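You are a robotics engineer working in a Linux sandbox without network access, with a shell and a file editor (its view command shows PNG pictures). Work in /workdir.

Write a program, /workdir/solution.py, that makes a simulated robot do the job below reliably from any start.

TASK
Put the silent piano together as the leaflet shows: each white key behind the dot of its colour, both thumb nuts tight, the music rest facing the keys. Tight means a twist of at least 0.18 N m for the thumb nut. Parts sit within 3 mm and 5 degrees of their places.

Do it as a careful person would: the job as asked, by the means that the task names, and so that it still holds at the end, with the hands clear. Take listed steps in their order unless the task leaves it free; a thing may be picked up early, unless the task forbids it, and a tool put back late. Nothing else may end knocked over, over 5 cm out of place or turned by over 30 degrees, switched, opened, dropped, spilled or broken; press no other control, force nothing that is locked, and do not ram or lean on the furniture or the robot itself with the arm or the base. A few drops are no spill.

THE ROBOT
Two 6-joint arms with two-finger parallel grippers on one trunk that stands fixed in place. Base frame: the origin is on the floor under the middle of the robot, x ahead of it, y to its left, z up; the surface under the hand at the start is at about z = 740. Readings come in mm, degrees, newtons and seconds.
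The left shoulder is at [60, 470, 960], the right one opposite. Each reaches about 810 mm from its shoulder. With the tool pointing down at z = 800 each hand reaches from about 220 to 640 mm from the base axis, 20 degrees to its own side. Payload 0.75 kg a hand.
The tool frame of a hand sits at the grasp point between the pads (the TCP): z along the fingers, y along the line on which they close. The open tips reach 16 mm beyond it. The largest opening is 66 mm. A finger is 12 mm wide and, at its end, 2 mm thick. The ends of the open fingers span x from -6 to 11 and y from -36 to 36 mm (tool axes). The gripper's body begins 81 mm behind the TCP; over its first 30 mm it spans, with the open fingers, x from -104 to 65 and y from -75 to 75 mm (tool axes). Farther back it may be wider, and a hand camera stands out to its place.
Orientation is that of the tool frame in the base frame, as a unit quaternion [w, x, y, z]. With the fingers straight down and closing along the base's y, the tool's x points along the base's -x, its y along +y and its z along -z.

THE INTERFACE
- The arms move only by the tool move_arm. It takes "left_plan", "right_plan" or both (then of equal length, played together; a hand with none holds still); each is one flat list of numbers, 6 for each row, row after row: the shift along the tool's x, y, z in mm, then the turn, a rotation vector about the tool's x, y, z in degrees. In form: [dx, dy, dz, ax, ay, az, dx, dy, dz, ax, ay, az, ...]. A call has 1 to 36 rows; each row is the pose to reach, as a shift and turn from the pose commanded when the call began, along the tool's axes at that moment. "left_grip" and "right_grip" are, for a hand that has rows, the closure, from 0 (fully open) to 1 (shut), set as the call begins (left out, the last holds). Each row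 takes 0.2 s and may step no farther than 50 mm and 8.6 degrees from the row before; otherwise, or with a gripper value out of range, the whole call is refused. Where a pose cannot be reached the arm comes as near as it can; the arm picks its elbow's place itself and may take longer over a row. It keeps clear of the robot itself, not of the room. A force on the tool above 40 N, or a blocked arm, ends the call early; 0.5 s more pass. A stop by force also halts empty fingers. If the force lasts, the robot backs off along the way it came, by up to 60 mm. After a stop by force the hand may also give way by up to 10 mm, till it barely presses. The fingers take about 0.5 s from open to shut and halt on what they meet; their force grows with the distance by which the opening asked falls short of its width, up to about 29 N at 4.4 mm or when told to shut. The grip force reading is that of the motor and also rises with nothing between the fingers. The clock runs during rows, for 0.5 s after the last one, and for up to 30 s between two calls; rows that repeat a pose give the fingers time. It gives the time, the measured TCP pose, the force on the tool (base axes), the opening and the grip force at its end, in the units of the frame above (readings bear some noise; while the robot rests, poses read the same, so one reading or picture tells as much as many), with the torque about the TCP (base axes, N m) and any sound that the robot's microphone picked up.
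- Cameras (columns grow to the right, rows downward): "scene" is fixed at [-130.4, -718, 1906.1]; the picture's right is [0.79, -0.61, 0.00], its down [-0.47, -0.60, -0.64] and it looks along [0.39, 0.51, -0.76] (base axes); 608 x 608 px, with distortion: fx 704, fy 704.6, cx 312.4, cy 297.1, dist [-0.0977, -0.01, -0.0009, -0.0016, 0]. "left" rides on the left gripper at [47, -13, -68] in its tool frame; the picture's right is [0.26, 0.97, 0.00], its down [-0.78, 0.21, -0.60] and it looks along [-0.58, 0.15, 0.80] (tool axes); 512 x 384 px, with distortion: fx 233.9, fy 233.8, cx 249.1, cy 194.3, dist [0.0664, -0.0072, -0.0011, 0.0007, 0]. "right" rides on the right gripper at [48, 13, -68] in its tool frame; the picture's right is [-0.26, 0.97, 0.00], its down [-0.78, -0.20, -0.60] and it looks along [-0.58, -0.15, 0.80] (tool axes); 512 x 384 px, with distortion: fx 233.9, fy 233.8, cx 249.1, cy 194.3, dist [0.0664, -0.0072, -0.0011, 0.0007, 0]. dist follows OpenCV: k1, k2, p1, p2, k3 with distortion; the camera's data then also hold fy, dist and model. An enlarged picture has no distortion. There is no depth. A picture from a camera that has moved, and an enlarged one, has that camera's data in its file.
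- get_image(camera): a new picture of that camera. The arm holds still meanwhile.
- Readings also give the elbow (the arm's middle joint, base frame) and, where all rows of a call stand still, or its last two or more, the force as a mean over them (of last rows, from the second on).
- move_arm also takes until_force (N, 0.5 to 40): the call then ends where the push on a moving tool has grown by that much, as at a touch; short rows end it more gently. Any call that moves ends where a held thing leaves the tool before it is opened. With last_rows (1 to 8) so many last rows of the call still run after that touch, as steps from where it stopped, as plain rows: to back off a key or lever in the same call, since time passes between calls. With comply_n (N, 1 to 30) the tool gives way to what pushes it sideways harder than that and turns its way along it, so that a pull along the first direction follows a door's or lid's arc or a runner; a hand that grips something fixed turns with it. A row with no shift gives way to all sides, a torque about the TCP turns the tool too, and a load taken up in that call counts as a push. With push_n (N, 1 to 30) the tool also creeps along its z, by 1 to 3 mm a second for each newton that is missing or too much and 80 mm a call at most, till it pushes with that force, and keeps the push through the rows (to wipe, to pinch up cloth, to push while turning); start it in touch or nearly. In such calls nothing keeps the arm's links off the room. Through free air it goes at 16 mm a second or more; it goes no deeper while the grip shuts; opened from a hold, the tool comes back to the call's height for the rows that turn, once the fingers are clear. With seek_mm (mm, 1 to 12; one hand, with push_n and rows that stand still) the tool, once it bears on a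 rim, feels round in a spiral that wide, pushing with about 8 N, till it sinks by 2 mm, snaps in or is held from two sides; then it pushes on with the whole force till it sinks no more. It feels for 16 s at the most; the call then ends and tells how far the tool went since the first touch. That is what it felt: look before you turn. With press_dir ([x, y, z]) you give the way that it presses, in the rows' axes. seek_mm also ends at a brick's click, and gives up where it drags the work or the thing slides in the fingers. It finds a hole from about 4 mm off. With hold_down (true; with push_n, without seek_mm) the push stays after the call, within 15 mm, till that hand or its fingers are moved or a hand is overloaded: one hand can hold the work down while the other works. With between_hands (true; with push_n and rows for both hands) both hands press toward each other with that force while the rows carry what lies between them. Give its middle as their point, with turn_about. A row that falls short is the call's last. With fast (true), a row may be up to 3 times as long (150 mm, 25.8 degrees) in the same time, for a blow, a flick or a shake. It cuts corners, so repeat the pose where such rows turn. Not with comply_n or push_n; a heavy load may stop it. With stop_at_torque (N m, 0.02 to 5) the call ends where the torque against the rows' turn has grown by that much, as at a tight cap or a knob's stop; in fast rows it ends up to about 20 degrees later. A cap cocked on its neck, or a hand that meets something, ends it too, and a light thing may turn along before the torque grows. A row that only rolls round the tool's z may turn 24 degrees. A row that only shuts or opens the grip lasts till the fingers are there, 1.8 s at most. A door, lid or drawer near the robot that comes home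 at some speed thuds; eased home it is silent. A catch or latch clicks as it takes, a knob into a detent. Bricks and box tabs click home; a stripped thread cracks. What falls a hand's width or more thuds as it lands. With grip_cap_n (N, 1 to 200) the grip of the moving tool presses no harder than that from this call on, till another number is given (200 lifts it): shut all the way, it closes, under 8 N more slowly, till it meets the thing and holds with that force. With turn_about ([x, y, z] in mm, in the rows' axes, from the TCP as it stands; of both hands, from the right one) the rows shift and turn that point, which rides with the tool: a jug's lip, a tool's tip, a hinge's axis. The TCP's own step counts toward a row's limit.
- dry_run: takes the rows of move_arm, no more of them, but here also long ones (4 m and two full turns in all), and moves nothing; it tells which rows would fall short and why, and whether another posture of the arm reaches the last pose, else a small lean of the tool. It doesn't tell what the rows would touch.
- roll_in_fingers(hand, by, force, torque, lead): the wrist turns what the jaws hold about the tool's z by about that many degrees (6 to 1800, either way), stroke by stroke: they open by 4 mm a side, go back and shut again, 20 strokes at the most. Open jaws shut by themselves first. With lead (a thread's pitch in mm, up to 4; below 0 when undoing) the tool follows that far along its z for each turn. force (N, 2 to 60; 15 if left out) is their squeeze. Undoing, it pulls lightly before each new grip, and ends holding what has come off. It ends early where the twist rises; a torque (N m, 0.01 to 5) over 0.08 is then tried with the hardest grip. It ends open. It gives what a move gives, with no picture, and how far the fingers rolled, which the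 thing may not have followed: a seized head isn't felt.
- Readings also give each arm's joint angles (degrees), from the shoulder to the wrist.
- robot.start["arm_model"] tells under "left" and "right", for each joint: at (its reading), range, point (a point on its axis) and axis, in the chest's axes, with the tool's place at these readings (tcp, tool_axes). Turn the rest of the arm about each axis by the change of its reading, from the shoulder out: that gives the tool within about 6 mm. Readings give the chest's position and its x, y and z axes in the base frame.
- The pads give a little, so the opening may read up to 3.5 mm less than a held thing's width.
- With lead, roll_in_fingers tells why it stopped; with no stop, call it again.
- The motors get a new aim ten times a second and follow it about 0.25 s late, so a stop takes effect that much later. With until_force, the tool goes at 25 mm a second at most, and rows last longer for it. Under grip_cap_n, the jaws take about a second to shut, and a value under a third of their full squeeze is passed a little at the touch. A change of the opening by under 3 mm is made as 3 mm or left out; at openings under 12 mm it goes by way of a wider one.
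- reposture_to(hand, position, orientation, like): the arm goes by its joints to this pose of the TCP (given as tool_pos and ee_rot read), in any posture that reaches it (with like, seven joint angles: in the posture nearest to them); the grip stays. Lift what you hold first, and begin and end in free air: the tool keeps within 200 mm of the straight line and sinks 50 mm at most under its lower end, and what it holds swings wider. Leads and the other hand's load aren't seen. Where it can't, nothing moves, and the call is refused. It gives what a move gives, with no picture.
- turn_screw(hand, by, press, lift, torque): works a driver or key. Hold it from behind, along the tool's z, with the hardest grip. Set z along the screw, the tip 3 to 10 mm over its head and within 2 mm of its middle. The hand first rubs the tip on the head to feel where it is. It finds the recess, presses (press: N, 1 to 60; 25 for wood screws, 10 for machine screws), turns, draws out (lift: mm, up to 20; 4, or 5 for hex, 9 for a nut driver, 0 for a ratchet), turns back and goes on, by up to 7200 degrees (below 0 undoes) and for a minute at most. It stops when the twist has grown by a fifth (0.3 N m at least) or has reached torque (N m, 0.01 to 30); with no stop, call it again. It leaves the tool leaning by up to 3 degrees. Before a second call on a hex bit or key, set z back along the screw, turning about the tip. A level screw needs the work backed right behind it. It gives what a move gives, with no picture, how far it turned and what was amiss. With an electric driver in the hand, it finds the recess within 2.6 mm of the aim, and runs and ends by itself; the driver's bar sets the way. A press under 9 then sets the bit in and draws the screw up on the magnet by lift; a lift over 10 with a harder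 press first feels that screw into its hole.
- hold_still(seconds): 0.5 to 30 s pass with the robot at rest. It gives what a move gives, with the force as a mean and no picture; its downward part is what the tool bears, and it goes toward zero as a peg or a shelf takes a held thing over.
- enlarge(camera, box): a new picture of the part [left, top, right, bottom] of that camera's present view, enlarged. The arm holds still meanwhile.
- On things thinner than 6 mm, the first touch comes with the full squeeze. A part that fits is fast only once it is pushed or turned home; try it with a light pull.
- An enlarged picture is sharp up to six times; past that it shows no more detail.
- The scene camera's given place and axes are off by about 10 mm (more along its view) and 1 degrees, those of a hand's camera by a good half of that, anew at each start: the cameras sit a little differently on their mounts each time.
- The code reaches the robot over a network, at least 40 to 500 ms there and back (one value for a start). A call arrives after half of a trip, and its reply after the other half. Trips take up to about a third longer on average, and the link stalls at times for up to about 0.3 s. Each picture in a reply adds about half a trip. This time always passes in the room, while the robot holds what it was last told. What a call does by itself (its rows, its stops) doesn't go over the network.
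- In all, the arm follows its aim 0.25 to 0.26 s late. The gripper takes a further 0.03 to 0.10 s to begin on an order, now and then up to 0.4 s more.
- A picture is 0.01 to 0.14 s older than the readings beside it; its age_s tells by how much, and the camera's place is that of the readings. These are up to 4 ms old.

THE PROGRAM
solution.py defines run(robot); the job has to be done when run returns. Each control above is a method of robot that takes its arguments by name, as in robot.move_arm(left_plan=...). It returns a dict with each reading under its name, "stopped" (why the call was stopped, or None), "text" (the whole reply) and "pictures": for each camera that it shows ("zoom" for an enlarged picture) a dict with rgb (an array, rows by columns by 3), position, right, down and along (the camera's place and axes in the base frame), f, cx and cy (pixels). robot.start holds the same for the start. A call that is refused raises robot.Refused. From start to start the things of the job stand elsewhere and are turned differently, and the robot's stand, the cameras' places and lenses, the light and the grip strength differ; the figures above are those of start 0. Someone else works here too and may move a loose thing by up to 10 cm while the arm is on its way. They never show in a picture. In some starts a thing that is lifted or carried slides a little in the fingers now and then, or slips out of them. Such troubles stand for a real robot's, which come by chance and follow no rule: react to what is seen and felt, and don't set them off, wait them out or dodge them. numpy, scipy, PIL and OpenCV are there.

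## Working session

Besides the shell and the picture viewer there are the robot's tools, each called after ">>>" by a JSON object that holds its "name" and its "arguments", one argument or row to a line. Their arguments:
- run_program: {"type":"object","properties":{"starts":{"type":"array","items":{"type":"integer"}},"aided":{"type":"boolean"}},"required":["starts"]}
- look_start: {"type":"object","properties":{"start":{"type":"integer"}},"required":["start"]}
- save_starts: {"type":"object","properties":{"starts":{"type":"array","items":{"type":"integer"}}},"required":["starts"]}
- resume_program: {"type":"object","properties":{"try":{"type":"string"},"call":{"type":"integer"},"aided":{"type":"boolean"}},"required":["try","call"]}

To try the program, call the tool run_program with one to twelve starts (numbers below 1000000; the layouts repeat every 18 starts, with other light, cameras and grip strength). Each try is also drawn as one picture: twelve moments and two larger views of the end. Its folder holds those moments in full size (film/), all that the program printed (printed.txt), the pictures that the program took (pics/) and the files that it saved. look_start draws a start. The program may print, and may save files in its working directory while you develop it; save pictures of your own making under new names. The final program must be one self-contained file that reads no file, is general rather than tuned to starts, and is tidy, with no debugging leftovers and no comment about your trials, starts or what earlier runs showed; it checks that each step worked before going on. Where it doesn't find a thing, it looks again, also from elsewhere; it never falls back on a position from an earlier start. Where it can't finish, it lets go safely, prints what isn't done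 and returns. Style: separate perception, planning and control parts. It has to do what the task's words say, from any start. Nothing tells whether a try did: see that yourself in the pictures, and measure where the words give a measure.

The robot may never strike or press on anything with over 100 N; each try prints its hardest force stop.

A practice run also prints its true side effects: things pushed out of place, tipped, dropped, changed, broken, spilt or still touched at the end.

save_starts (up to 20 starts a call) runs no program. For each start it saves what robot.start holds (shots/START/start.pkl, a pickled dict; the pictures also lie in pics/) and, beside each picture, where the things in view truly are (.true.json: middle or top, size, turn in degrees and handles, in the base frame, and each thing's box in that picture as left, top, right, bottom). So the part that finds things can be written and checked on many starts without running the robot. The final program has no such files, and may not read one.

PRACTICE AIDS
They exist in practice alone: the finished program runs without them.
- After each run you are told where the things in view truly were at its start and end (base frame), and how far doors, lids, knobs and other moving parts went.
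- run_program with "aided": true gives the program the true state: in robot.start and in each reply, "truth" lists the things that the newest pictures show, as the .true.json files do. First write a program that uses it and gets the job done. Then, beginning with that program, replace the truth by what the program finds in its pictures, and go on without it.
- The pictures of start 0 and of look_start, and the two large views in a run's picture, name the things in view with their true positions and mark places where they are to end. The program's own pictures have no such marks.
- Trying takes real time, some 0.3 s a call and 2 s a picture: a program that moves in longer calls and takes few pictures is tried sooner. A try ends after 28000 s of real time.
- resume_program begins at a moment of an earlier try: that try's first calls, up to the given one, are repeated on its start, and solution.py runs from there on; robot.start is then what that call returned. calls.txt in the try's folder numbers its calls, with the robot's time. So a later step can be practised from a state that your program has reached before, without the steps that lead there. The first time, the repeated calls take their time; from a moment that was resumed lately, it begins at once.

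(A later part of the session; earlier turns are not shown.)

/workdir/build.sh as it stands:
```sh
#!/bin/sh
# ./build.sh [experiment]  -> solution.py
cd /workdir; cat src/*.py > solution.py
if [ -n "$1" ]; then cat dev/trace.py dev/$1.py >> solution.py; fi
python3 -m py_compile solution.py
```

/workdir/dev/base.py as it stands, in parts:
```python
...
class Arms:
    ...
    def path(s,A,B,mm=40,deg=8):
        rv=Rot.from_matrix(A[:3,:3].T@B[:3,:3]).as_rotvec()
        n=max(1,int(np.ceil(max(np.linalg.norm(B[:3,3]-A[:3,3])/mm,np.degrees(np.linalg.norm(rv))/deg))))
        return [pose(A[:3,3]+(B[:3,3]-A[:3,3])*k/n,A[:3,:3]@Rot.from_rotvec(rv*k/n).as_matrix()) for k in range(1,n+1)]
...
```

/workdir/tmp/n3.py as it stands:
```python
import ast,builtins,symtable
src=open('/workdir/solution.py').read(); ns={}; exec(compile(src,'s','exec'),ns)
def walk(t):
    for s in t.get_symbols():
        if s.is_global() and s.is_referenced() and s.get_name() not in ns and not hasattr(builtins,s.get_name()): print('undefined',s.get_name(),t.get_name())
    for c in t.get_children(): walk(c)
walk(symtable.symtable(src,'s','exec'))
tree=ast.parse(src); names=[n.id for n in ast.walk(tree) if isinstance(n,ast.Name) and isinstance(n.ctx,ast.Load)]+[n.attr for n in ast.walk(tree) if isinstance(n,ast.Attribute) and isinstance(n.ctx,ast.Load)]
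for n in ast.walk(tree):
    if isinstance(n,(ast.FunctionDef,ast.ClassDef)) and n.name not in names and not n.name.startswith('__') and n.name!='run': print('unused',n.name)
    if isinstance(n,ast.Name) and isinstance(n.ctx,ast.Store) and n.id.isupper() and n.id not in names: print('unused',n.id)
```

View /workdir/tmp/v.png

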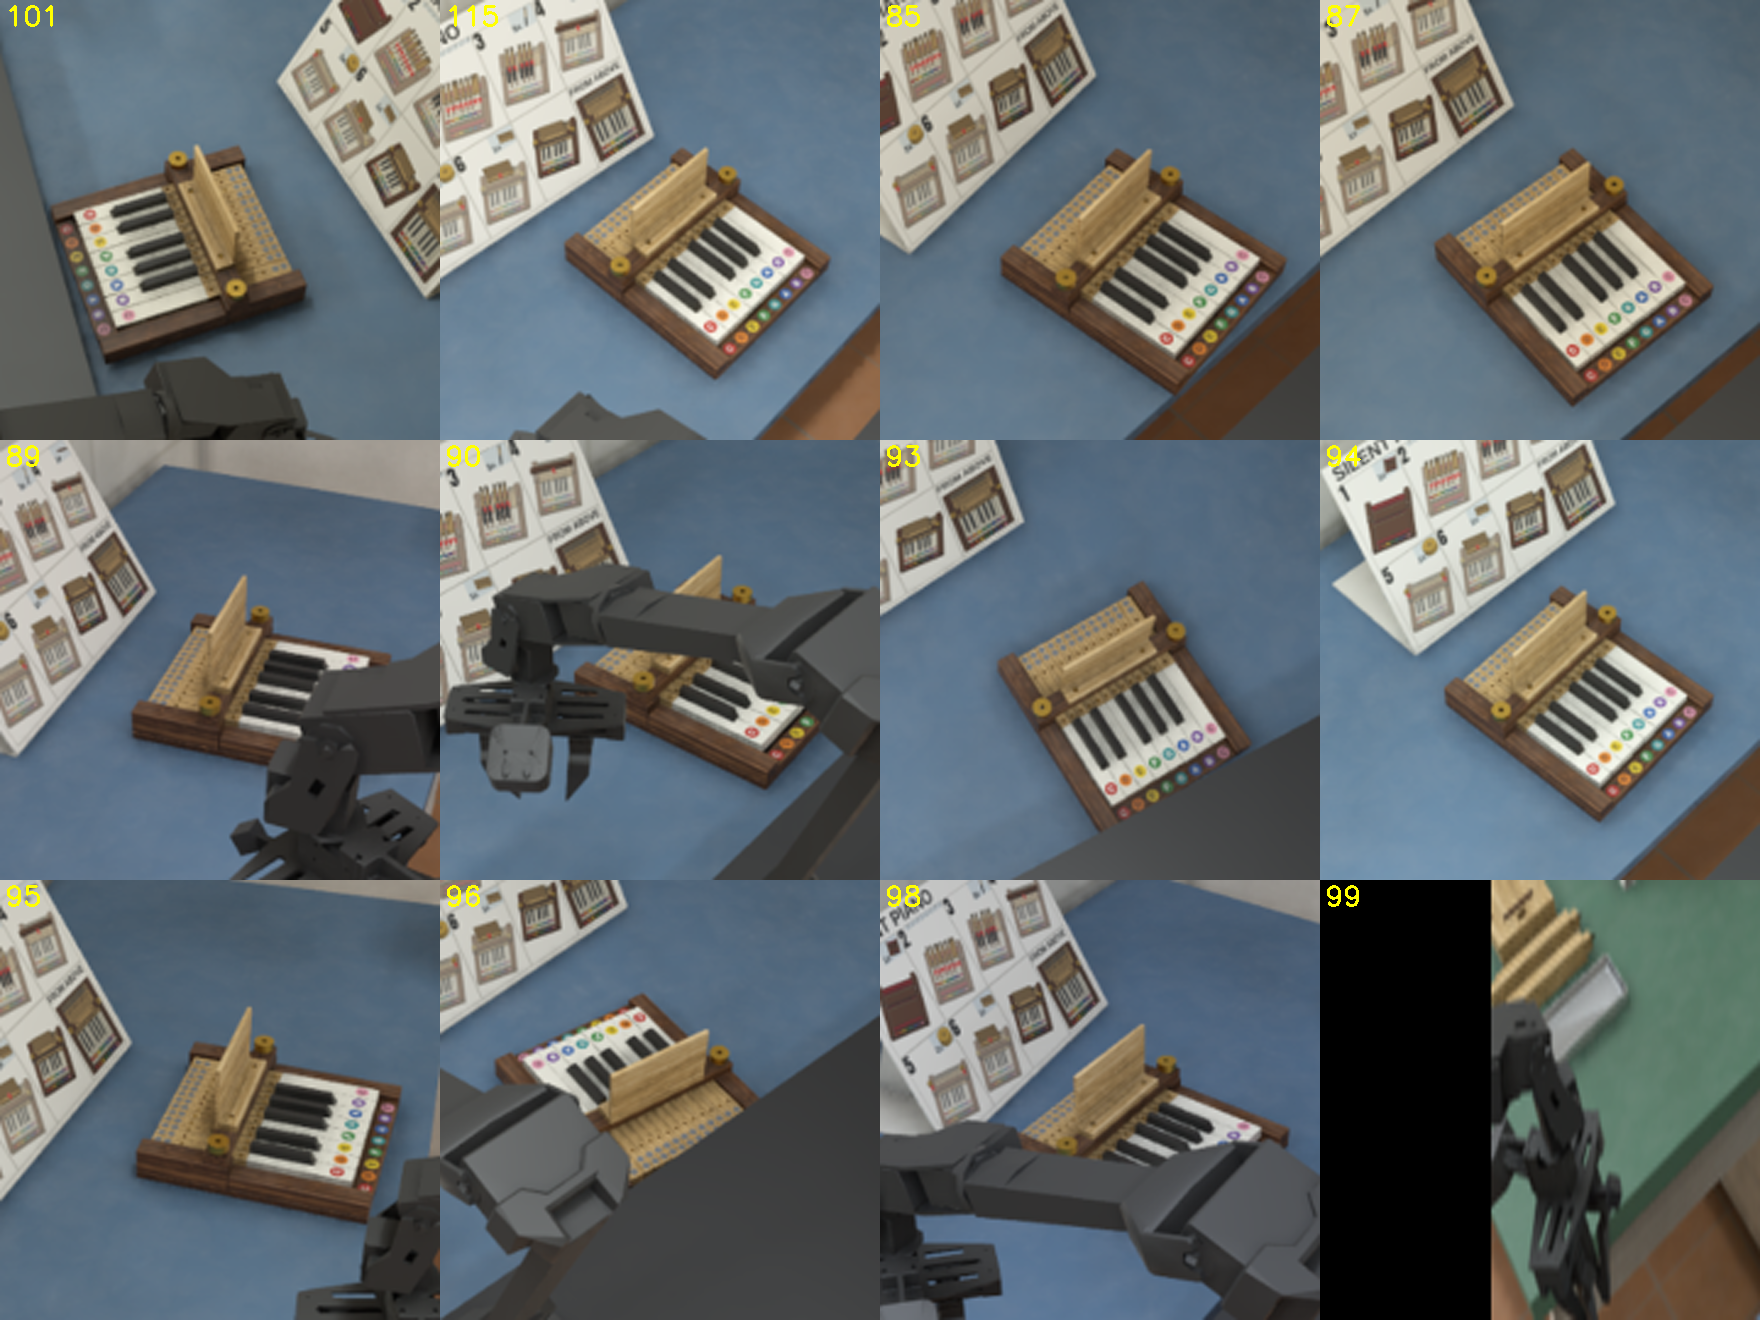

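```bash
cd /workdir && python3 - <<'EOF'
import glob,os,cv2,numpy as np
ims=[]
for s in (96,99):
    fs=sorted(glob.glob('runs/027_start%d/pics/*_zoom.png'%s),key=lambda f:int(os.path.basename(f).split('_')[0]))
    ims.append(cv2.resize(cv2.imread(fs[-1]),(640,480)))
im=cv2.imread(sorted(glob.glob('runs/027_start99/film/*.png'))[-1]); ims.append(cv2.resize(im,(480,480)))
cv2.imwrite('tmp/v.png',np.hstack(ims))
EOF
./build.sh && diff tmp/solution_v14.py solution.py; python3 tmp/n3.py; cp solution.py tmp/solution_v15.py; rm -rf tmp/src_v15; cp -r src tmp/src_v15; grep -n "STEEL" solution.py
```

```text
1983c1983,1984
<         """What brings the bed back to where it stood, or just short of that; None if it is there."""
---
>         """What brings the bed back to where it stood, or just short of that; None if it is there.
>         A bed that stands too near the trunk to pass along it is backed off first."""
1987c1988,1991
<         return self.best(pose(offsets) @ home, np.abs(offsets[:, 1]) / 50, np.inf)
---
>         plan = self.best(pose(offsets) @ home, np.abs(offsets[:, 1]) / 50, np.inf)
>         if plan is None and self.start[0, 3] < home[0, 3] - self.AT_HOME / 2:
>             return self.best(np.stack([shift(x=self.AT_HOME) @ self.start]), np.zeros(1), np.inf)
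>         return plan
2497c2501
<     MOST_BED_MOVES = 7
---
>     MOST_BED_MOVES, OUT_OF_PLACE = 7, 50.0
2776a2781,2784
>     def bed_astray(self):
>         bed = self.scene.bed
>         return self.home is not None and bed.pose is not None and gap(level(bed.pose), self.home)[0] > self.OUT_OF_PLACE
> 
2903a2912,2913
>     if job.bed_astray():
>         print("The key bed isn't back where it stood.")
unused STEEL
227:TABLE, IVORY, WOOD, EBONY, WALNUT, FELT, BRASS, STEEL, LEAD, HOLE, BORE, UNKNOWN, DOT = range(13)
```

View /workdir/tmp/v.png

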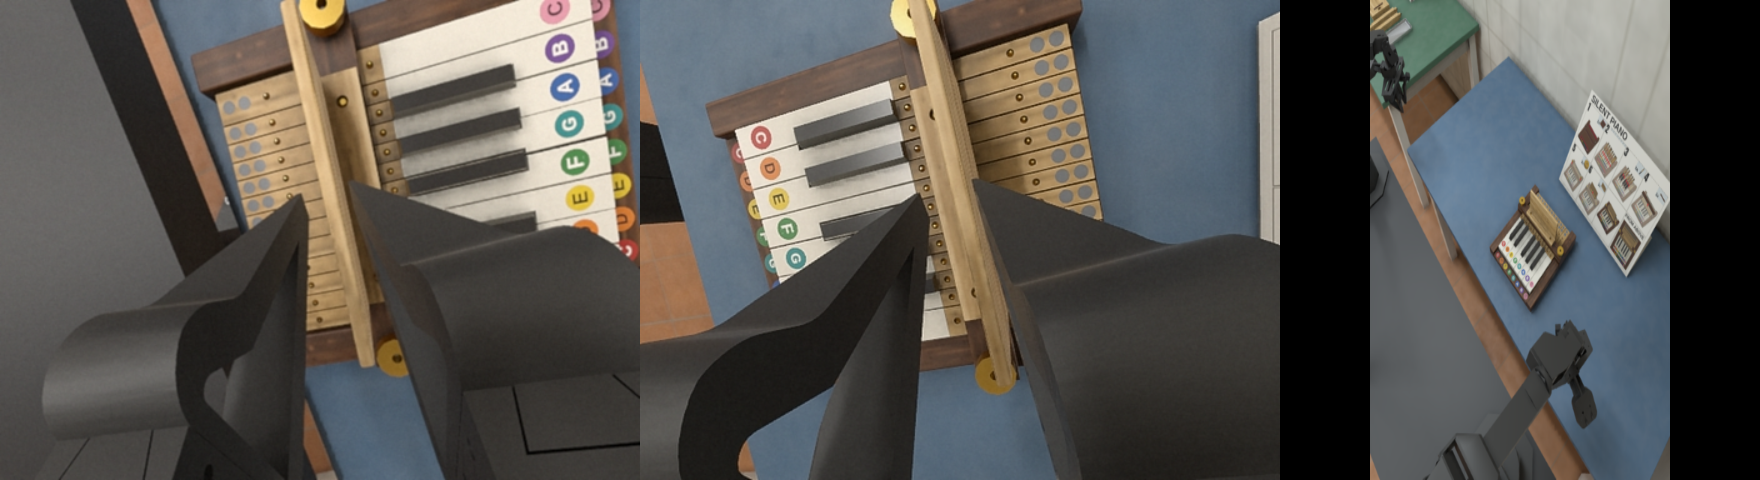

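```bash
cd /workdir && sed -n 1,32p solution.py; grep -n "#" solution.py | grep -v "# ====" | cut -c1-150; grep -n -i "trial\|earlier run\|start [0-9]\|debug\|TODO\|print(" solution.py | cut -c1-170; awk '{ if (length($0)>140) c++ } END {print c+0, "lines >140"}' solution.py
```

```text
"""Puts the silent piano together: white keys, black keys, key rail, thumb nuts, music rest.

The hand cameras find the parts by fitting their shapes to the pictures; the same sightings calibrate the arms.
Each part is then fetched, lined up over its pins by sight, let down and checked. What is moved or dropped on the
way is looked for anew. For the nuts the key bed is slid within easy reach, and afterwards back to where it stood.
"""

from collections import Counter, namedtuple
from contextlib import suppress
from copy import copy
from functools import cached_property, lru_cache
from itertools import combinations, product

import cv2
import numpy as np
from scipy.spatial import ConvexHull, KDTree
from scipy.spatial.transform import Rotation

HANDS = ("left", "right")
UP = np.array([0.0, 0.0, 1.0])


class Trouble(Exception):
    """A step didn't go as planned; the job looks again and retries."""


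class Stopped(Trouble):
    """A move ended early: at a touch, at a torque, or because the load left the hand."""


# ======================================================================
# Geometry.  Lengths are in mm; poses are 4 x 4 matrices.
32:# Geometry.  Lengths are in mm; poses are 4 x 4 matrices.
224:# The parts: their shapes, colours and places on the bed
599:# Perception: pictures, and finding a shape in one
974:# Perception: calibrating the arms, and keeping track of the parts
1175:    # ----- from afar -----
1389:    # ----- from close by -----
1478:# Planning: clearances, routes and views
1653:# Planning: which hand takes which part how, and where it puts it
1995:# Control: the arms
2184:# Control: moving about and looking over the table
2314:# Control: turning a thumb nut
2492:# Control: handling the parts
2708:        print(f"A thumb nut takes {twist:.2f} N m" + ("." if twist > Screwing.TIGHT else "; it may not be tight."))
2872:                print(f"Setback: {trouble}.")
2909:        print(f"Stopped: {trouble}. Not fitted: {', '.join(f'{count} x {name}' for name, count in left.items())}.")
2911:        print("The piano is put together.")
2913:        print("The key bed isn't back where it stood.")
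0 lines >140
```

>>> {"name": "run_program", "arguments": {
  "starts": [93,84,86,88,92,100,107,108,109,111,114,119]
}}

```text
start 93: the program ran to its end; ended at 1390 s after 712 calls; force stops 0; side effects: none; picture: runs/029_start93/film.png
truly, at the start (base frame, mm): key bed middle [365.0, -41.0, 772.0], turned -86.0 degrees; red dot key middle [434.0, 327.0, 747.0], turned -88.0 degrees; black key middle [379.0, -326.0, 753.0], turned -89.0 degrees; orange dot key middle [408.0, 136.0, 747.0], turned -90.0 degrees; black key middle [445.0, -373.0, 753.0], turned -89.0 degrees; yellow dot key middle [430.0, 236.0, 747.0], turned -91.0 degrees; green dot key middle [435.0, -276.0, 747.0], turned -88.0 degrees; black key middle [422.0, -405.0, 753.0], turned -88.0 degrees; teal dot key middle [541.0, 385.0, 747.0], turned -97.0 degrees; black key middle [455.0, -446.0, 753.0], turned -91.0 degrees; blue dot key middle [427.0, -222.0, 747.0], turned -91.0 degrees; black key middle [567.0, -491.0, 753.0], turned -94.0 degrees; purple dot key middle [418.0, 281.0, 747.0], turned -90.0 degrees; pink dot key middle [426.0, 179.0, 747.0], turned -90.0 degrees; key rail middle [242.0, 233.0, 752.0], turned -94.0 degrees; music rest middle [257.0, -447.0, 782.0], turned -75.0 degrees
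truly, at the end (base frame, mm): key bed middle [343.0, -44.0, 772.0], turned -83.0 degrees; red dot key middle [342.0, 39.0, 771.0], turned -83.0 degrees; black key middle [379.0, -63.0, 777.0], turned -83.0 degrees; orange dot key middle [345.0, 15.0, 771.0], turned -83.0 degrees; black key middle [376.0, -36.0, 777.0], turned -83.0 degrees; yellow dot key middle [348.0, -8.0, 771.0], turned -83.0 degrees; green dot key middle [350.0, -31.0, 771.0], turned -83.0 degrees; black key middle [367.0, 32.0, 777.0], turned -83.0 degrees; teal dot key middle [353.0, -54.0, 771.0], turned -83.0 degrees; black key middle [382.0, -89.0, 777.0], turned -83.0 degrees; blue dot key middle [356.0, -77.0, 771.0], turned -83.0 degrees; black key middle [371.0, 5.0, 777.0], turned -83.0 degrees; purple dot key middle [359.0, -101.0, 771.0], turned -83.0 degrees; pink dot key middle [362.0, -124.0, 771.0], turned -83.0 degrees; key rail middle [386.0, -38.0, 796.0], turned -83.0 degrees; music rest middle [387.0, -38.0, 840.0], turned -83.0 degrees
Setback: the black key or its neighbour has moved.
Setback: the black key or its neighbour has moved.
Setback: the key rail or its neighbour has moved.
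Setback: the key rail or its neighbour has moved.
A thumb nut takes 0.37 N m.
A thumb nut takes 0.37 N m.
The piano is put together.

start 84: the program ran to its end; ended at 1610 s after 725 calls; force stops 0; side effects: none; picture: runs/029_start84/film.png
truly, at the start (base frame, mm): key bed middle [502.0, -49.0, 772.0], turned -84.0 degrees; red dot key middle [536.0, 325.0, 747.0], turned -87.0 degrees; black key middle [528.0, -326.0, 753.0], turned -91.0 degrees; orange dot key middle [480.0, 120.0, 747.0], turned -87.0 degrees; black key middle [580.0, -363.0, 753.0], turned -92.0 degrees; yellow dot key middle [524.0, 242.0, 747.0], turned -89.0 degrees; green dot key middle [494.0, -274.0, 747.0], turned -84.0 degrees; black key middle [577.0, -409.0, 753.0], turned -87.0 degrees; teal dot key middle [443.0, 422.0, 747.0], turned -90.0 degrees; black key middle [535.0, -453.0, 753.0], turned -94.0 degrees; blue dot key middle [518.0, -215.0, 747.0], turned -90.0 degrees; black key middle [499.0, -538.0, 753.0], turned -96.0 degrees; purple dot key middle [518.0, 281.0, 747.0], turned -90.0 degrees; pink dot key middle [578.0, 171.0, 747.0], turned 91.0 degrees; key rail middle [676.0, 477.0, 752.0], turned -177.0 degrees; music rest middle [368.0, -429.0, 782.0], turned -117.0 degrees
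truly, at the end (base frame, mm): key bed middle [477.0, -52.0, 772.0], turned -81.0 degrees; red dot key middle [473.0, 31.0, 771.0], turned -81.0 degrees; black key middle [514.0, -69.0, 777.0], turned -81.0 degrees; orange dot key middle [476.0, 8.0, 771.0], turned -81.0 degrees; black key middle [518.0, -96.0, 777.0], turned -81.0 degrees; yellow dot key middle [480.0, -15.0, 771.0], turned -81.0 degrees; green dot key middle [484.0, -38.0, 771.0], turned -81.0 degrees; black key middle [510.0, -43.0, 777.0], turned -81.0 degrees; teal dot key middle [488.0, -62.0, 771.0], turned -82.0 degrees; black key middle [503.0, -2.0, 777.0], turned -81.0 degrees; blue dot key middle [491.0, -85.0, 771.0], turned -82.0 degrees; black key middle [499.0, 26.0, 777.0], turned -81.0 degrees; purple dot key middle [495.0, -108.0, 771.0], turned -82.0 degrees; pink dot key middle [498.0, -131.0, 771.0], turned -82.0 degrees; key rail middle [519.0, -46.0, 796.0], turned 99.0 degrees; music rest middle [522.0, -45.0, 840.0], turned -81.0 degrees
Setback: the key rail doesn't lie as it was put down.
Setback: the key bed isn't where it was.
A thumb nut takes 0.31 N m.
A thumb nut takes 0.35 N m.
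The piano is put together.

start 86: the program ran to its end; ended at 1228 s after 638 calls; force stops 0; side effects: none; picture: runs/029_start86/film.png
truly, at the start (base frame, mm): key bed middle [425.0, -101.0, 772.0], turned -85.0 degrees; red dot key middle [468.0, 292.0, 747.0], turned -79.0 degrees; black key middle [520.0, -371.0, 753.0], turned -85.0 degrees; orange dot key middle [475.0, 82.0, 747.0], turned -92.0 degrees; black key middle [503.0, -424.0, 753.0], turned -91.0 degrees; yellow dot key middle [461.0, 176.0, 747.0], turned -87.0 degrees; green dot key middle [480.0, -316.0, 747.0], turned -96.0 degrees; black key middle [498.0, -456.0, 753.0], turned -88.0 degrees; teal dot key middle [484.0, 410.0, 747.0], turned 72.0 degrees; black key middle [509.0, -488.0, 753.0], turned -90.0 degrees; blue dot key middle [468.0, -265.0, 747.0], turned -90.0 degrees; black key middle [512.0, -558.0, 753.0], turned -90.0 degrees; purple dot key middle [468.0, 231.0, 747.0], turned -90.0 degrees; pink dot key middle [468.0, 128.0, 747.0], turned -90.0 degrees; key rail middle [297.0, 223.0, 752.0], turned -95.0 degrees; music rest middle [319.0, -522.0, 782.0], turned -78.0 degrees
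truly, at the end (base frame, mm): key bed middle [398.0, -98.0, 772.0], turned -82.0 degrees; red dot key middle [396.0, -15.0, 771.0], turned -82.0 degrees; black key middle [438.0, -143.0, 777.0], turned -82.0 degrees; orange dot key middle [399.0, -38.0, 771.0], turned -82.0 degrees; black key middle [435.0, -116.0, 777.0], turned -82.0 degrees; yellow dot key middle [402.0, -62.0, 771.0], turned -82.0 degrees; green dot key middle [405.0, -85.0, 771.0], turned -82.0 degrees; black key middle [430.0, -90.0, 777.0], turned -82.0 degrees; teal dot key middle [409.0, -108.0, 771.0], turned -82.0 degrees; black key middle [421.0, -21.0, 777.0], turned -82.0 degrees; blue dot key middle [412.0, -132.0, 771.0], turned -82.0 degrees; black key middle [425.0, -49.0, 777.0], turned -82.0 degrees; purple dot key middle [415.0, -155.0, 771.0], turned -82.0 degrees; pink dot key middle [418.0, -178.0, 771.0], turned -82.0 degrees; key rail middle [441.0, -92.0, 796.0], turned -82.0 degrees; music rest middle [443.0, -92.0, 840.0], turned -82.0 degrees
Setback: the red key isn't where it was.
A thumb nut takes 0.34 N m.
A thumb nut takes 0.52 N m.
The piano is put together.

start 88: the program ran to its end; ended at 1576 s after 744 calls; force stops 0; side effects: none; picture: runs/029_start88/film.png
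truly, at the start (base frame, mm): key bed middle [512.0, -154.0, 772.0], turned -85.0 degrees; red dot key middle [518.0, 225.0, 747.0], turned -90.0 degrees; black key middle [542.0, -418.0, 753.0], turned -90.0 degrees; orange dot key middle [521.0, 29.0, 747.0], turned -90.0 degrees; black key middle [539.0, -471.0, 753.0], turned -88.0 degrees; yellow dot key middle [518.0, 139.0, 747.0], turned -92.0 degrees; green dot key middle [560.0, -375.0, 747.0], turned -94.0 degrees; black key middle [519.0, -511.0, 753.0], turned -90.0 degrees; teal dot key middle [474.0, 395.0, 747.0], turned 150.0 degrees; black key middle [673.0, -551.0, 753.0], turned -93.0 degrees; blue dot key middle [518.0, -315.0, 747.0], turned -90.0 degrees; black key middle [499.0, -629.0, 753.0], turned -79.0 degrees; purple dot key middle [518.0, 181.0, 747.0], turned -90.0 degrees; pink dot key middle [516.0, 75.0, 747.0], turned -87.0 degrees; key rail middle [341.0, 124.0, 752.0], turned -95.0 degrees; music rest middle [331.0, -543.0, 782.0], turned -89.0 degrees
truly, at the end (base frame, mm): key bed middle [492.0, -157.0, 772.0], turned -84.0 degrees; red dot key middle [492.0, -74.0, 771.0], turned -84.0 degrees; black key middle [525.0, -150.0, 777.0], turned -85.0 degrees; orange dot key middle [494.0, -98.0, 771.0], turned -84.0 degrees; black key middle [527.0, -177.0, 777.0], turned -84.0 degrees; yellow dot key middle [497.0, -121.0, 771.0], turned -84.0 degrees; green dot key middle [499.0, -144.0, 771.0], turned -84.0 degrees; black key middle [530.0, -204.0, 777.0], turned -84.0 degrees; teal dot key middle [502.0, -168.0, 771.0], turned -84.0 degrees; black key middle [518.0, -81.0, 777.0], turned -84.0 degrees; blue dot key middle [504.0, -192.0, 771.0], turned -84.0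 degrees; black key middle [520.0, -109.0, 777.0], turned -84.0 degrees; purple dot key middle [506.0, -215.0, 771.0], turned -84.0 degrees; pink dot key middle [508.0, -239.0, 771.0], turned -84.0 degrees; key rail middle [535.0, -152.0, 796.0], turned -84.0 degrees; music rest middle [536.0, -152.0, 840.0], turned -84.0 degrees
Setback: the left arm was stopped in row 4 (left hand): the held thing left the tool; the commanded pose is now the measured one.
Setback: the right arm was stopped in row 4 (right hand): the held thing left the tool; the commanded pose is now the measured one.
Setback: the right arm was stopped in row 4 (right hand): the held thing left the tool; the commanded pose is now the measured one.
Setback: the black key or its neighbour has moved.
Setback: the right arm was stopped in row 4 (right hand): the held thing left the tool; the commanded pose is now the measured one.
A thumb nut takes 0.36 N m.
A thumb nut takes 0.36 N m.
The piano is put together.

start 92: the program ran to its end; ended at 1412 s after 729 calls; force stops 0; side effects: none; picture: runs/029_start92/film.png
truly, at the start (base frame, mm): key bed middle [487.0, 10.0, 772.0], turned -89.0 degrees; red dot key middle [554.0, 399.0, 747.0], turned -101.0 degrees; black key middle [542.0, -268.0, 753.0], turned -90.0 degrees; orange dot key middle [575.0, 179.0, 747.0], turned -92.0 degrees; black key middle [543.0, -312.0, 753.0], turned -90.0 degrees; yellow dot key middle [516.0, 285.0, 747.0], turned -89.0 degrees; green dot key middle [515.0, -229.0, 747.0], turned -87.0 degrees; black key middle [543.0, -349.0, 753.0], turned -95.0 degrees; teal dot key middle [445.0, 540.0, 747.0], turned 96.0 degrees; black key middle [487.0, -402.0, 753.0], turned -96.0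 degrees; blue dot key middle [532.0, -150.0, 747.0], turned -93.0 degrees; black key middle [578.0, -469.0, 753.0], turned -96.0 degrees; purple dot key middle [509.0, 330.0, 747.0], turned -90.0 degrees; pink dot key middle [629.0, 230.0, 747.0], turned -89.0 degrees; key rail middle [340.0, 302.0, 752.0], turned -93.0 degrees; music rest middle [334.0, -342.0, 782.0], turned -81.0 degrees
truly, at the end (base frame, mm): key bed middle [463.0, 9.0, 772.0], turned -85.0 degrees; red dot key middle [465.0, 91.0, 771.0], turned -85.0 degrees; black key middle [500.0, -39.0, 777.0], turned -85.0 degrees; orange dot key middle [467.0, 68.0, 771.0], turned -85.0 degrees; black key middle [497.0, -12.0, 777.0], turned -85.0 degrees; yellow dot key middle [468.0, 45.0, 771.0], turned -85.0 degrees; green dot key middle [470.0, 21.0, 771.0], turned -85.0 degrees; black key middle [490.0, 84.0, 777.0], turned -85.0 degrees; teal dot key middle [472.0, -2.0, 771.0], turned -85.0 degrees; black key middle [496.0, 15.0, 777.0], turned -85.0 degrees; blue dot key middle [474.0, -26.0, 771.0], turned -85.0 degrees; black key middle [493.0, 56.0, 777.0], turned -85.0 degrees; purple dot key middle [476.0, -49.0, 771.0], turned -85.0 degrees; pink dot key middle [478.0, -72.0, 771.0], turned -86.0 degrees; key rail middle [505.0, 12.0, 796.0], turned -85.0 degrees; music rest middle [507.0, 12.0, 840.0], turned -85.0 degrees
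A thumb nut takes 0.45 N m.
A thumb nut takes 0.32 N m.
The piano is put together.

start 100: the program ran to its end; ended at 1397 s after 712 calls; force stops 0; side effects: none; picture: runs/029_start100/film.png
truly, at the start (base frame, mm): key bed middle [402.0, -89.0, 772.0], turned -89.0 degrees; red dot key middle [447.0, 284.0, 747.0], turned -93.0 degrees; black key middle [478.0, -369.0, 753.0], turned -89.0 degrees; orange dot key middle [400.0, 68.0, 747.0], turned -93.0 degrees; black key middle [474.0, -411.0, 753.0], turned -90.0 degrees; yellow dot key middle [445.0, 182.0, 747.0], turned -93.0 degrees; green dot key middle [450.0, -324.0, 747.0], turned -94.0 degrees; black key middle [474.0, -453.0, 753.0], turned -95.0 degrees; teal dot key middle [443.0, 439.0, 747.0], turned 129.0 degrees; black key middle [443.0, -507.0, 753.0], turned -90.0 degrees; blue dot key middle [480.0, -253.0, 747.0], turned -87.0 degrees; black key middle [439.0, -555.0, 753.0], turned -99.0 degrees; purple dot key middle [418.0, 231.0, 747.0], turned -90.0 degrees; pink dot key middle [491.0, 124.0, 747.0], turned -94.0 degrees; key rail middle [224.0, 247.0, 752.0], turned -89.0 degrees; music rest middle [273.0, -464.0, 782.0], turned -109.0 degrees
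truly, at the end (base frame, mm): key bed middle [385.0, -97.0, 772.0], turned -88.0 degrees; red dot key middle [391.0, -15.0, 771.0], turned -88.0 degrees; black key middle [416.0, -52.0, 777.0], turned -88.0 degrees; orange dot key middle [392.0, -38.0, 771.0], turned -88.0 degrees; black key middle [418.0, -93.0, 777.0], turned -88.0 degrees; yellow dot key middle [392.0, -62.0, 771.0], turned -88.0 degrees; green dot key middle [393.0, -85.0, 771.0], turned -88.0 degrees; black key middle [419.0, -147.0, 777.0], turned -88.0 degrees; teal dot key middle [393.0, -109.0, 771.0], turned -88.0 degrees; black key middle [418.0, -120.0, 777.0], turned -88.0 degrees; blue dot key middle [395.0, -132.0, 771.0], turned -88.0 degrees; black key middle [415.0, -24.0, 777.0], turned -88.0 degrees; purple dot key middle [395.0, -156.0, 771.0], turned -88.0 degrees; pink dot key middle [396.0, -179.0, 771.0], turned -88.0 degrees; key rail middle [427.0, -95.0, 796.0], turned -88.0 degrees; music rest middle [429.0, -96.0, 840.0], turned -88.0 degrees
Setback: the right arm was stopped in row 18 (right hand): the held thing left the tool; the commanded pose is now the measured one.
Setback: the right arm was stopped in row 1 (right hand): the held thing left the tool; the commanded pose is now the measured one.
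Setback: the right arm was stopped in row 10 (right hand): the held thing left the tool; the commanded pose is now the measured one.
Setback: the thumb nut or its neighbour has moved.
A thumb nut takes 0.35 N m.
A thumb nut takes 0.47 N m.
The piano is put together.

start 107: the program ran to its end; ended at 1400 s after 746 calls; force stops 0; side effects: none; picture: runs/029_start107/film.png
truly, at the start (base frame, mm): key bed middle [534.0, -53.0, 772.0], turned -88.0 degrees; red dot key middle [517.0, 325.0, 747.0], turned -90.0 degrees; black key middle [521.0, -312.0, 753.0], turned -88.0 degrees; orange dot key middle [541.0, 129.0, 747.0], turned -92.0 degrees; black key middle [587.0, -362.0, 753.0], turned -85.0 degrees; yellow dot key middle [580.0, 226.0, 747.0], turned -86.0 degrees; green dot key middle [545.0, -271.0, 747.0], turned -92.0 degrees; black key middle [561.0, -405.0, 753.0], turned -88.0 degrees; teal dot key middle [605.0, 461.0, 747.0], turned 140.0 degrees; black key middle [522.0, -446.0, 753.0], turned -83.0 degrees; blue dot key middle [520.0, -214.0, 747.0], turned -90.0 degrees; black key middle [553.0, -531.0, 753.0], turned -97.0 degrees; purple dot key middle [587.0, 282.0, 747.0], turned -89.0 degrees; pink dot key middle [516.0, 174.0, 747.0], turned -91.0 degrees; key rail middle [338.0, 229.0, 752.0], turned 85.0 degrees; music rest middle [345.0, -452.0, 782.0], turned -115.0 degrees
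truly, at the end (base frame, mm): key bed middle [511.0, -57.0, 772.0], turned -86.0 degrees; red dot key middle [514.0, 25.0, 771.0], turned -86.0 degrees; black key middle [548.0, -105.0, 777.0], turned -86.0 degrees; orange dot key middle [516.0, 2.0, 771.0], turned -86.0 degrees; black key middle [546.0, -78.0, 777.0], turned -87.0 degrees; yellow dot key middle [518.0, -21.0, 771.0], turned -86.0 degrees; green dot key middle [519.0, -45.0, 771.0], turned -86.0 degrees; black key middle [544.0, -52.0, 777.0], turned -86.0 degrees; teal dot key middle [521.0, -68.0, 771.0], turned -86.0 degrees; black key middle [541.0, -11.0, 777.0], turned -86.0 degrees; blue dot key middle [522.0, -92.0, 771.0], turned -87.0 degrees; black key middle [540.0, 18.0, 777.0], turned -86.0 degrees; purple dot key middle [524.0, -115.0, 771.0], turned -87.0 degrees; pink dot key middle [525.0, -139.0, 771.0], turned -87.0 degrees; key rail middle [554.0, -55.0, 796.0], turned -86.0 degrees; music rest middle [556.0, -55.0, 840.0], turned -86.0 degrees
A thumb nut takes 0.42 N m.
A thumb nut takes 0.29 N m.
The piano is put together.

start 108: the program ran to its end; ended at 1278 s after 689 calls; force stops 0; side effects: none; picture: runs/029_start108/film.png
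truly, at the start (base frame, mm): key bed middle [433.0, 51.0, 772.0], turned -84.0 degrees; red dot key middle [433.0, 425.0, 747.0], turned -89.0 degrees; black key middle [450.0, -223.0, 753.0], turned -89.0 degrees; orange dot key middle [418.0, 217.0, 747.0], turned -90.0 degrees; black key middle [537.0, -269.0, 753.0], turned -90.0 degrees; yellow dot key middle [418.0, 327.0, 747.0], turned -90.0 degrees; green dot key middle [460.0, -166.0, 747.0], turned -90.0 degrees; black key middle [459.0, -314.0, 753.0], turned -93.0 degrees; teal dot key middle [488.0, 553.0, 747.0], turned -123.0 degrees; black key middle [442.0, -347.0, 753.0], turned -90.0 degrees; blue dot key middle [438.0, -119.0, 747.0], turned -93.0 degrees; black key middle [472.0, -431.0, 753.0], turned -108.0 degrees; purple dot key middle [459.0, 374.0, 747.0], turned -89.0 degrees; pink dot key middle [469.0, 272.0, 747.0], turned -86.0 degrees; key rail middle [228.0, 420.0, 752.0], turned 82.0 degrees; music rest middle [284.0, -289.0, 782.0], turned -117.0 degrees
truly, at the end (base frame, mm): key bed middle [406.0, 47.0, 772.0], turned -83.0 degrees; red dot key middle [405.0, 129.0, 771.0], turned -84.0 degrees; black key middle [431.0, 123.0, 777.0], turned -84.0 degrees; orange dot key middle [408.0, 106.0, 771.0], turned -84.0 degrees; black key middle [445.0, 0.0, 777.0], turned -84.0 degrees; yellow dot key middle [411.0, 83.0, 771.0], turned -84.0 degrees; green dot key middle [413.0, 59.0, 771.0], turned -84.0 degrees; black key middle [434.0, 95.0, 777.0], turned -84.0 degrees; teal dot key middle [416.0, 36.0, 771.0], turned -84.0 degrees; black key middle [439.0, 54.0, 777.0], turned -83.0 degrees; blue dot key middle [419.0, 13.0, 771.0], turned -84.0 degrees; black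 key middle [442.0, 27.0, 777.0], turned -84.0 degrees; purple dot key middle [422.0, -11.0, 771.0], turned -84.0 degrees; pink dot key middle [424.0, -34.0, 771.0], turned -83.0 degrees; key rail middle [448.0, 52.0, 796.0], turned -84.0 degrees; music rest middle [450.0, 52.0, 840.0], turned -84.0 degrees
Setback: the red key isn't where it was.
A thumb nut takes 0.48 N m.
A thumb nut takes 0.39 N m.
The piano is put together.

start 109: the program ran to its end; ended at 1993 s after 977 calls; force stops 16, the hardest at 61 N; side effects: none; picture: runs/029_start109/film.png
truly, at the start (base frame, mm): key bed middle [519.0, -164.0, 772.0], turned -91.0 degrees; red dot key middle [517.0, 227.0, 747.0], turned -94.0 degrees; black key middle [576.0, -418.0, 753.0], turned -87.0 degrees; orange dot key middle [533.0, 10.0, 747.0], turned -87.0 degrees; black key middle [569.0, -462.0, 753.0], turned -91.0 degrees; yellow dot key middle [563.0, 117.0, 747.0], turned -92.0 degrees; green dot key middle [575.0, -363.0, 747.0], turned -95.0 degrees; black key middle [518.0, -497.0, 753.0], turned -87.0 degrees; teal dot key middle [578.0, 314.0, 747.0], turned -84.0 degrees; black key middle [570.0, -538.0, 753.0], turned -92.0 degrees; blue dot key middle [518.0, -315.0, 747.0], turned -90.0 degrees; black key middle [554.0, -599.0, 753.0], turned -82.0 degrees; purple dot key middle [534.0, 169.0, 747.0], turned -94.0 degrees; pink dot key middle [501.0, 60.0, 747.0], turned -93.0 degrees; key rail middle [322.0, 37.0, 752.0], turned -95.0 degrees; music rest middle [355.0, -501.0, 782.0], turned -60.0 degrees
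truly, at the end (base frame, mm): key bed middle [498.0, -167.0, 772.0], turned -91.0 degrees; red dot key middle [505.0, -227.0, 771.0], turned 89.0 degrees; black key middle [530.0, -218.0, 777.0], turned -91.0 degrees; orange dot key middle [507.0, -109.0, 771.0], turned -91.0 degrees; black key middle [530.0, -191.0, 777.0], turned -91.0 degrees; yellow dot key middle [507.0, -132.0, 771.0], turned -91.0 degrees; green dot key middle [507.0, -156.0, 771.0], turned -91.0 degrees; black key middle [532.0, -123.0, 777.0], turned -91.0 degrees; teal dot key middle [506.0, -179.0, 771.0], turned -91.0 degrees; black key middle [532.0, -95.0, 777.0], turned -91.0 degrees; blue dot key middle [506.0, -203.0, 771.0], turned -91.0 degrees; black key middle [531.0, -165.0, 777.0], turned -91.0 degrees; purple dot key middle [508.0, -86.0, 771.0], turned 89.0 degrees; pink dot key middle [505.0, -250.0, 771.0], turned -91.0 degrees; key rail middle [541.0, -168.0, 796.0], turned -91.0 degrees; music rest middle [543.0, -168.0, 840.0], turned -91.0 degrees
he force on the tool passed its limit at 51 N (the readings are from after the stop); the commanded pose is now the measured one.
Setback: the right arm was stopped in row 8 (right hand): the force on the tool passed its limit at 57 N (the readings are from after the stop); the commanded pose is now the measured one.
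Setback: the right arm was stopped in row 8 (right hand): the force on the tool passed its limit at 51 N (the readings are from after the stop); the commanded pose is now the measured one.
Setback: the right arm was stopped in row 8 (right hand): the force on the tool passed its limit at 58 N (the readings are from after the stop); the commanded pose is now the measured one.
Setback: the right arm was stopped in row 8 (right hand): the force on the tool passed its limit at 43 N (the readings are from after the stop); the commanded pose is now the measured one.
Setback: the right arm was stopped in row 8 (right hand): the force on the tool passed its limit at 41 N (the readings are from after the stop); the commanded pose is now the measured one.
Setback: the right arm was stopped in row 8 (right hand): the force on the tool passed its limit at 56 N (the readings are from after the stop); the commanded pose is now the measured one.
Setback: the right arm was stopped in row 8 (right hand): the force on the tool passed its limit at 54 N (the readings are from after the stop); the commanded pose is now the measured one.
Setback: the right arm was stopped in row 8 (right hand): the force on the tool passed its limit at 48 N (the readings are from after the stop); the commanded pose is now the measured one.
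Setback: the right arm was stopped in row 8 (right hand): the force on the tool passed its limit at 43 N (the readings are from after the stop); the commanded pose is now the measured one.
Setback: the right arm was stopped in row 8 (right hand): the force on the tool passed its limit at 48 N (the readings are from after the stop); the commanded pose is now the measured one.
Setback: the right arm was stopped in row 8 (right hand): the force on the tool passed its limit at 42 N (the readings are from after the stop); the commanded pose is now the measured one.
Setback: the purple key or its neighbour has moved.
Setback: the black key doesn't lie as it was put down.
Setback: the black key or its neighbour has moved.
Setback: the key rail or its neighbour has moved.
A thumb nut takes 0.30 N m.
A thumb nut takes 0.29 N m.
The piano is put together.

start 111: the program ran to its end; ended at 1315 s after 701 calls; force stops 0; side effects: none; picture: runs/029_start111/film.png
truly, at the start (base frame, mm): key bed middle [365.0, -41.0, 772.0], turned -86.0 degrees; red dot key middle [434.0, 327.0, 747.0], turned -88.0 degrees; black key middle [379.0, -326.0, 753.0], turned -89.0 degrees; orange dot key middle [408.0, 136.0, 747.0], turned -90.0 degrees; black key middle [445.0, -373.0, 753.0], turned -89.0 degrees; yellow dot key middle [430.0, 236.0, 747.0], turned -91.0 degrees; green dot key middle [435.0, -276.0, 747.0], turned -88.0 degrees; black key middle [422.0, -405.0, 753.0], turned -88.0 degrees; teal dot key middle [541.0, 385.0, 747.0], turned -97.0 degrees; black key middle [455.0, -446.0, 753.0], turned -91.0 degrees; blue dot key middle [427.0, -222.0, 747.0], turned -91.0 degrees; black key middle [567.0, -491.0, 753.0], turned -94.0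 degrees; purple dot key middle [418.0, 281.0, 747.0], turned -90.0 degrees; pink dot key middle [426.0, 179.0, 747.0], turned -90.0 degrees; key rail middle [242.0, 233.0, 752.0], turned -94.0 degrees; music rest middle [257.0, -447.0, 782.0], turned -75.0 degrees
truly, at the end (base frame, mm): key bed middle [342.0, -42.0, 772.0], turned -84.0 degrees; red dot key middle [342.0, 40.0, 771.0], turned -84.0 degrees; black key middle [378.0, -62.0, 777.0], turned -84.0 degrees; orange dot key middle [345.0, 17.0, 771.0], turned -84.0 degrees; black key middle [375.0, -35.0, 777.0], turned -84.0 degrees; yellow dot key middle [347.0, -6.0, 771.0], turned -84.0 degrees; green dot key middle [349.0, -30.0, 771.0], turned -84.0 degrees; black key middle [381.0, -89.0, 777.0], turned -84.0 degrees; teal dot key middle [352.0, -53.0, 771.0], turned -84.0 degrees; black key middle [367.0, 34.0, 777.0], turned -84.0 degrees; blue dot key middle [355.0, -76.0, 771.0], turned -84.0 degrees; black key middle [371.0, 6.0, 777.0], turned -84.0 degrees; purple dot key middle [358.0, -100.0, 771.0], turned -84.0 degrees; pink dot key middle [360.0, -123.0, 771.0], turned -84.0 degrees; key rail middle [385.0, -38.0, 796.0], turned -83.0 degrees; music rest middle [387.0, -38.0, 840.0], turned -83.0 degrees
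Setback: the key rail or its neighbour has moved.
Setback: the key rail or its neighbour has moved.
Setback: the key rail or its neighbour has moved.
A thumb nut takes 0.34 N m.
Setback: the key bed isn't where it was.
A thumb nut takes 0.38 N m.
The piano is put together.

start 114: the program ran to its end; ended at 1308 s after 711 calls; force stops 0; side effects: none; picture: runs/029_start114/film.png
truly, at the start (base frame, mm): key bed middle [361.0, 49.0, 772.0], turned 85.0 degrees; red dot key middle [439.0, 434.0, 747.0], turned -88.0 degrees; black key middle [447.0, -215.0, 753.0], turned -89.0 degrees; orange dot key middle [418.0, 217.0, 747.0], turned -90.0 degrees; black key middle [444.0, -260.0, 753.0], turned -97.0 degrees; yellow dot key middle [475.0, 322.0, 747.0], turned 92.0 degrees; green dot key middle [396.0, -179.0, 747.0], turned -91.0 degrees; black key middle [435.0, -308.0, 753.0], turned -95.0 degrees; teal dot key middle [413.0, 525.0, 747.0], turned -99.0 degrees; black key middle [419.0, -349.0, 753.0], turned -91.0 degrees; blue dot key middle [436.0, -131.0, 747.0], turned -87.0 degrees; black key middle [447.0, -407.0, 753.0], turned -77.0 degrees; purple dot key middle [412.0, 378.0, 747.0], turned -87.0 degrees; pink dot key middle [391.0, 266.0, 747.0], turned -85.0 degrees; key rail middle [255.0, 476.0, 752.0], turned 90.0 degrees; music rest middle [220.0, -331.0, 782.0], turned -87.0 degrees
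truly, at the end (base frame, mm): key bed middle [334.0, 47.0, 772.0], turned 82.0 degrees; red dot key middle [315.0, -34.0, 771.0], turned 82.0 degrees; black key middle [292.0, -22.0, 777.0], turned 83.0 degrees; orange dot key middle [318.0, -11.0, 771.0], turned 82.0 degrees; black key middle [296.0, 6.0, 777.0], turned 82.0 degrees; yellow dot key middle [321.0, 12.0, 771.0], turned 82.0 degrees; green dot key middle [325.0, 36.0, 771.0], turned 82.0 degrees; black key middle [302.0, 47.0, 777.0], turned 82.0 degrees; teal dot key middle [328.0, 59.0, 771.0], turned 82.0 degrees; black key middle [305.0, 74.0, 777.0], turned 82.0 degrees; blue dot key middle [331.0, 82.0, 771.0], turned 82.0 degrees; black key middle [309.0, 100.0, 777.0], turned 82.0 degrees; purple dot key middle [334.0, 105.0, 771.0], turned 82.0 degrees; pink dot key middle [337.0, 129.0, 771.0], turned 82.0 degrees; key rail middle [292.0, 52.0, 796.0], turned 83.0 degrees; music rest middle [290.0, 52.0, 840.0], turned 82.0 degrees
A thumb nut takes 0.35 N m.
Setback: the fingers didn't get beside the key rail.
Setback: the fingers didn't get beside the key rail.
Setback: the fingers didn't get beside the key rail.
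Setback: the thumb nut doesn't come over its pins.
Setback: the thumb nut doesn't come over its pins.
A thumb nut takes 0.37 N m.
The piano is put together.

start 119: the program ran to its end; ended at 1784 s after 906 calls; force stops 0; side effects: none; picture: runs/029_start119/film.png
truly, at the start (base frame, mm): key bed middle [361.0, -64.0, 772.0], turned -90.0 degrees; red dot key middle [436.0, 325.0, 747.0], turned -93.0 degrees; black key middle [432.0, -296.0, 753.0], turned -92.0 degrees; orange dot key middle [427.0, 90.0, 747.0], turned 88.0 degrees; black key middle [427.0, -349.0, 753.0], turned -102.0 degrees; yellow dot key middle [435.0, 231.0, 747.0], turned -90.0 degrees; green dot key middle [457.0, -259.0, 747.0], turned 90.0 degrees; black key middle [492.0, -404.0, 753.0], turned -90.0 degrees; teal dot key middle [329.0, 439.0, 747.0], turned -95.0 degrees; black key middle [422.0, -455.0, 753.0], turned -88.0 degrees; blue dot key middle [418.0, -215.0, 747.0], turned -90.0 degrees; black key middle [415.0, -541.0, 753.0], turned -84.0 degrees; purple dot key middle [418.0, 281.0, 747.0], turned -90.0 degrees; pink dot key middle [431.0, 159.0, 747.0], turned -92.0 degrees; key rail middle [248.0, 238.0, 752.0], turned -96.0 degrees; music rest middle [259.0, -443.0, 782.0], turned -100.0 degrees
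truly, at the end (base frame, mm): key bed middle [338.0, -62.0, 772.0], turned -88.0 degrees; red dot key middle [344.0, 21.0, 771.0], turned -88.0 degrees; black key middle [369.0, -16.0, 777.0], turned -87.0 degrees; orange dot key middle [345.0, -3.0, 771.0], turned -88.0 degrees; black key middle [371.0, -57.0, 777.0], turned -88.0 degrees; yellow dot key middle [346.0, -27.0, 771.0], turned -88.0 degrees; green dot key middle [346.0, -50.0, 771.0], turned -88.0 degrees; black key middle [368.0, 12.0, 777.0], turned -88.0 degrees; teal dot key middle [347.0, -73.0, 771.0], turned -88.0 degrees; black key middle [373.0, -111.0, 777.0], turned -88.0 degrees; blue dot key middle [348.0, -97.0, 771.0], turned -88.0 degrees; black key middle [372.0, -84.0, 777.0], turned -87.0 degrees; purple dot key middle [349.0, -120.0, 771.0], turned -88.0 degrees; pink dot key middle [350.0, -144.0, 771.0], turned -88.0 degrees; key rail middle [381.0, -61.0, 796.0], turned 93.0 degrees; music rest middle [383.0, -61.0, 840.0], turned -87.0 degrees
Setback: the orange key or its neighbour has moved.
Setback: the purple key doesn't lie as it was put down.
Setback: the purple key doesn't lie as it was put down.
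Setback: the purple key or its neighbour has moved.
Setback: the purple key or its neighbour has moved.
Setback: the purple key doesn't lie as it was put down.
Setback: the purple key or its neighbour has moved.
Setback: the purple key doesn't lie as it was put down.
Setback: the purple key doesn't lie as it was put down.
Setback: the purple key doesn't lie as it was put down.
Setback: the purple key doesn't lie as it was put down.
Setback: the purple key doesn't lie as it was put down.
Setback: the purple key doesn't lie as it was put down.
Setback: the purple key doesn't lie as it was put down.
Setback: the purple key doesn't lie as it was put down.
Setback: the purple key or its neighbour has moved.
Setback: the fingers didn't get beside the orange key.
A thumb nut takes 0.37 N m.
A thumb nut takes 0.42 N m.
The piano is put together.
```

```bash
cd /workdir && cut -c1-130 runs/029_start109/printed.txt
```

```text
Setback: the pink key or its neighbour has moved.
Setback: the pink key doesn't lie as it was put down.
Setback: the pink key doesn't lie as it was put down.
Setback: the red key or its neighbour has moved.
Setback: the purple key or its neighbour has moved.
Setback: the purple key or its neighbour has moved.
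Setback: the purple key or its neighbour has moved.
Setback: the purple key or its neighbour has moved.
Setback: the purple key or its neighbour has moved.
Setback: the purple key or its neighbour has moved.
Setback: the purple key or its neighbour has moved.
Setback: the purple key or its neighbour has moved.
Setback: the purple key or its neighbour has moved.
Setback: the purple key doesn't lie as it was put down.
Setback: the purple key or its neighbour has moved.
Setback: the fingers didn't close on the purple key.
Setback: the purple key or its neighbour has moved.
Setback: the purple key or its neighbour has moved.
Setback: the purple key or its neighbour has moved.
Setback: the pink key or its neighbour has moved.
Setback: the yellow key or its neighbour has moved.
Setback: the left arm was stopped in row 5 (left hand): the held thing left the tool; the commanded pose is now the measured one.
Setback: the yellow key or its neighbour has moved.
Setback: the yellow key or its neighbour has moved.
Setback: the teal key or its neighbour has moved.
Setback: the teal key or its neighbour has moved.
Setback: the teal key or its neighbour has moved.
Setback: the right arm was stopped in row 8 (right hand): the force on the tool passed its limit at 61 N (the readings are from af
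Setback: the right arm was stopped in row 8 (right hand): the force on the tool passed its limit at 45 N (the readings are from af
Setback: the right arm was stopped in row 8 (right hand): the force on the tool passed its limit at 54 N (the readings are from af
Setback: the right arm was stopped in row 8 (right hand): the force on the tool passed its limit at 51 N (the readings are from af
Setback: the right arm was stopped in row 8 (right hand): the force on the tool passed its limit at 51 N (the readings are from af
Setback: the right arm was stopped in row 8 (right hand): the force on the tool passed its limit at 57 N (the readings are from af
Setback: the right arm was stopped in row 8 (right hand): the force on the tool passed its limit at 51 N (the readings are from af
Setback: the right arm was stopped in row 8 (right hand): the force on the tool passed its limit at 58 N (the readings are from af
Setback: the right arm was stopped in row 8 (right hand): the force on the tool passed its limit at 43 N (the readings are from af
Setback: the right arm was stopped in row 8 (right hand): the force on the tool passed its limit at 41 N (the readings are from af
Setback: the right arm was stopped in row 8 (right hand): the force on the tool passed its limit at 56 N (the readings are from af
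Setback: the right arm was stopped in row 8 (right hand): the force on the tool passed its limit at 54 N (the readings are from af
Setback: the right arm was stopped in row 8 (right hand): the force on the tool passed its limit at 48 N (the readings are from af
Setback: the right arm was stopped in row 8 (right hand): the force on the tool passed its limit at 43 N (the readings are from af
Setback: the right arm was stopped in row 8 (right hand): the force on the tool passed its limit at 48 N (the readings are from af
Setback: the right arm was stopped in row 8 (right hand): the force on the tool passed its limit at 42 N (the readings are from af
Setback: the purple key or its neighbour has moved.
Setback: the black key doesn't lie as it was put down.
Setback: the black key or its neighbour has moved.
Setback: the key rail or its neighbour has moved.
A thumb nut takes 0.30 N m.
A thumb nut takes 0.29 N m.
The piano is put together.
```

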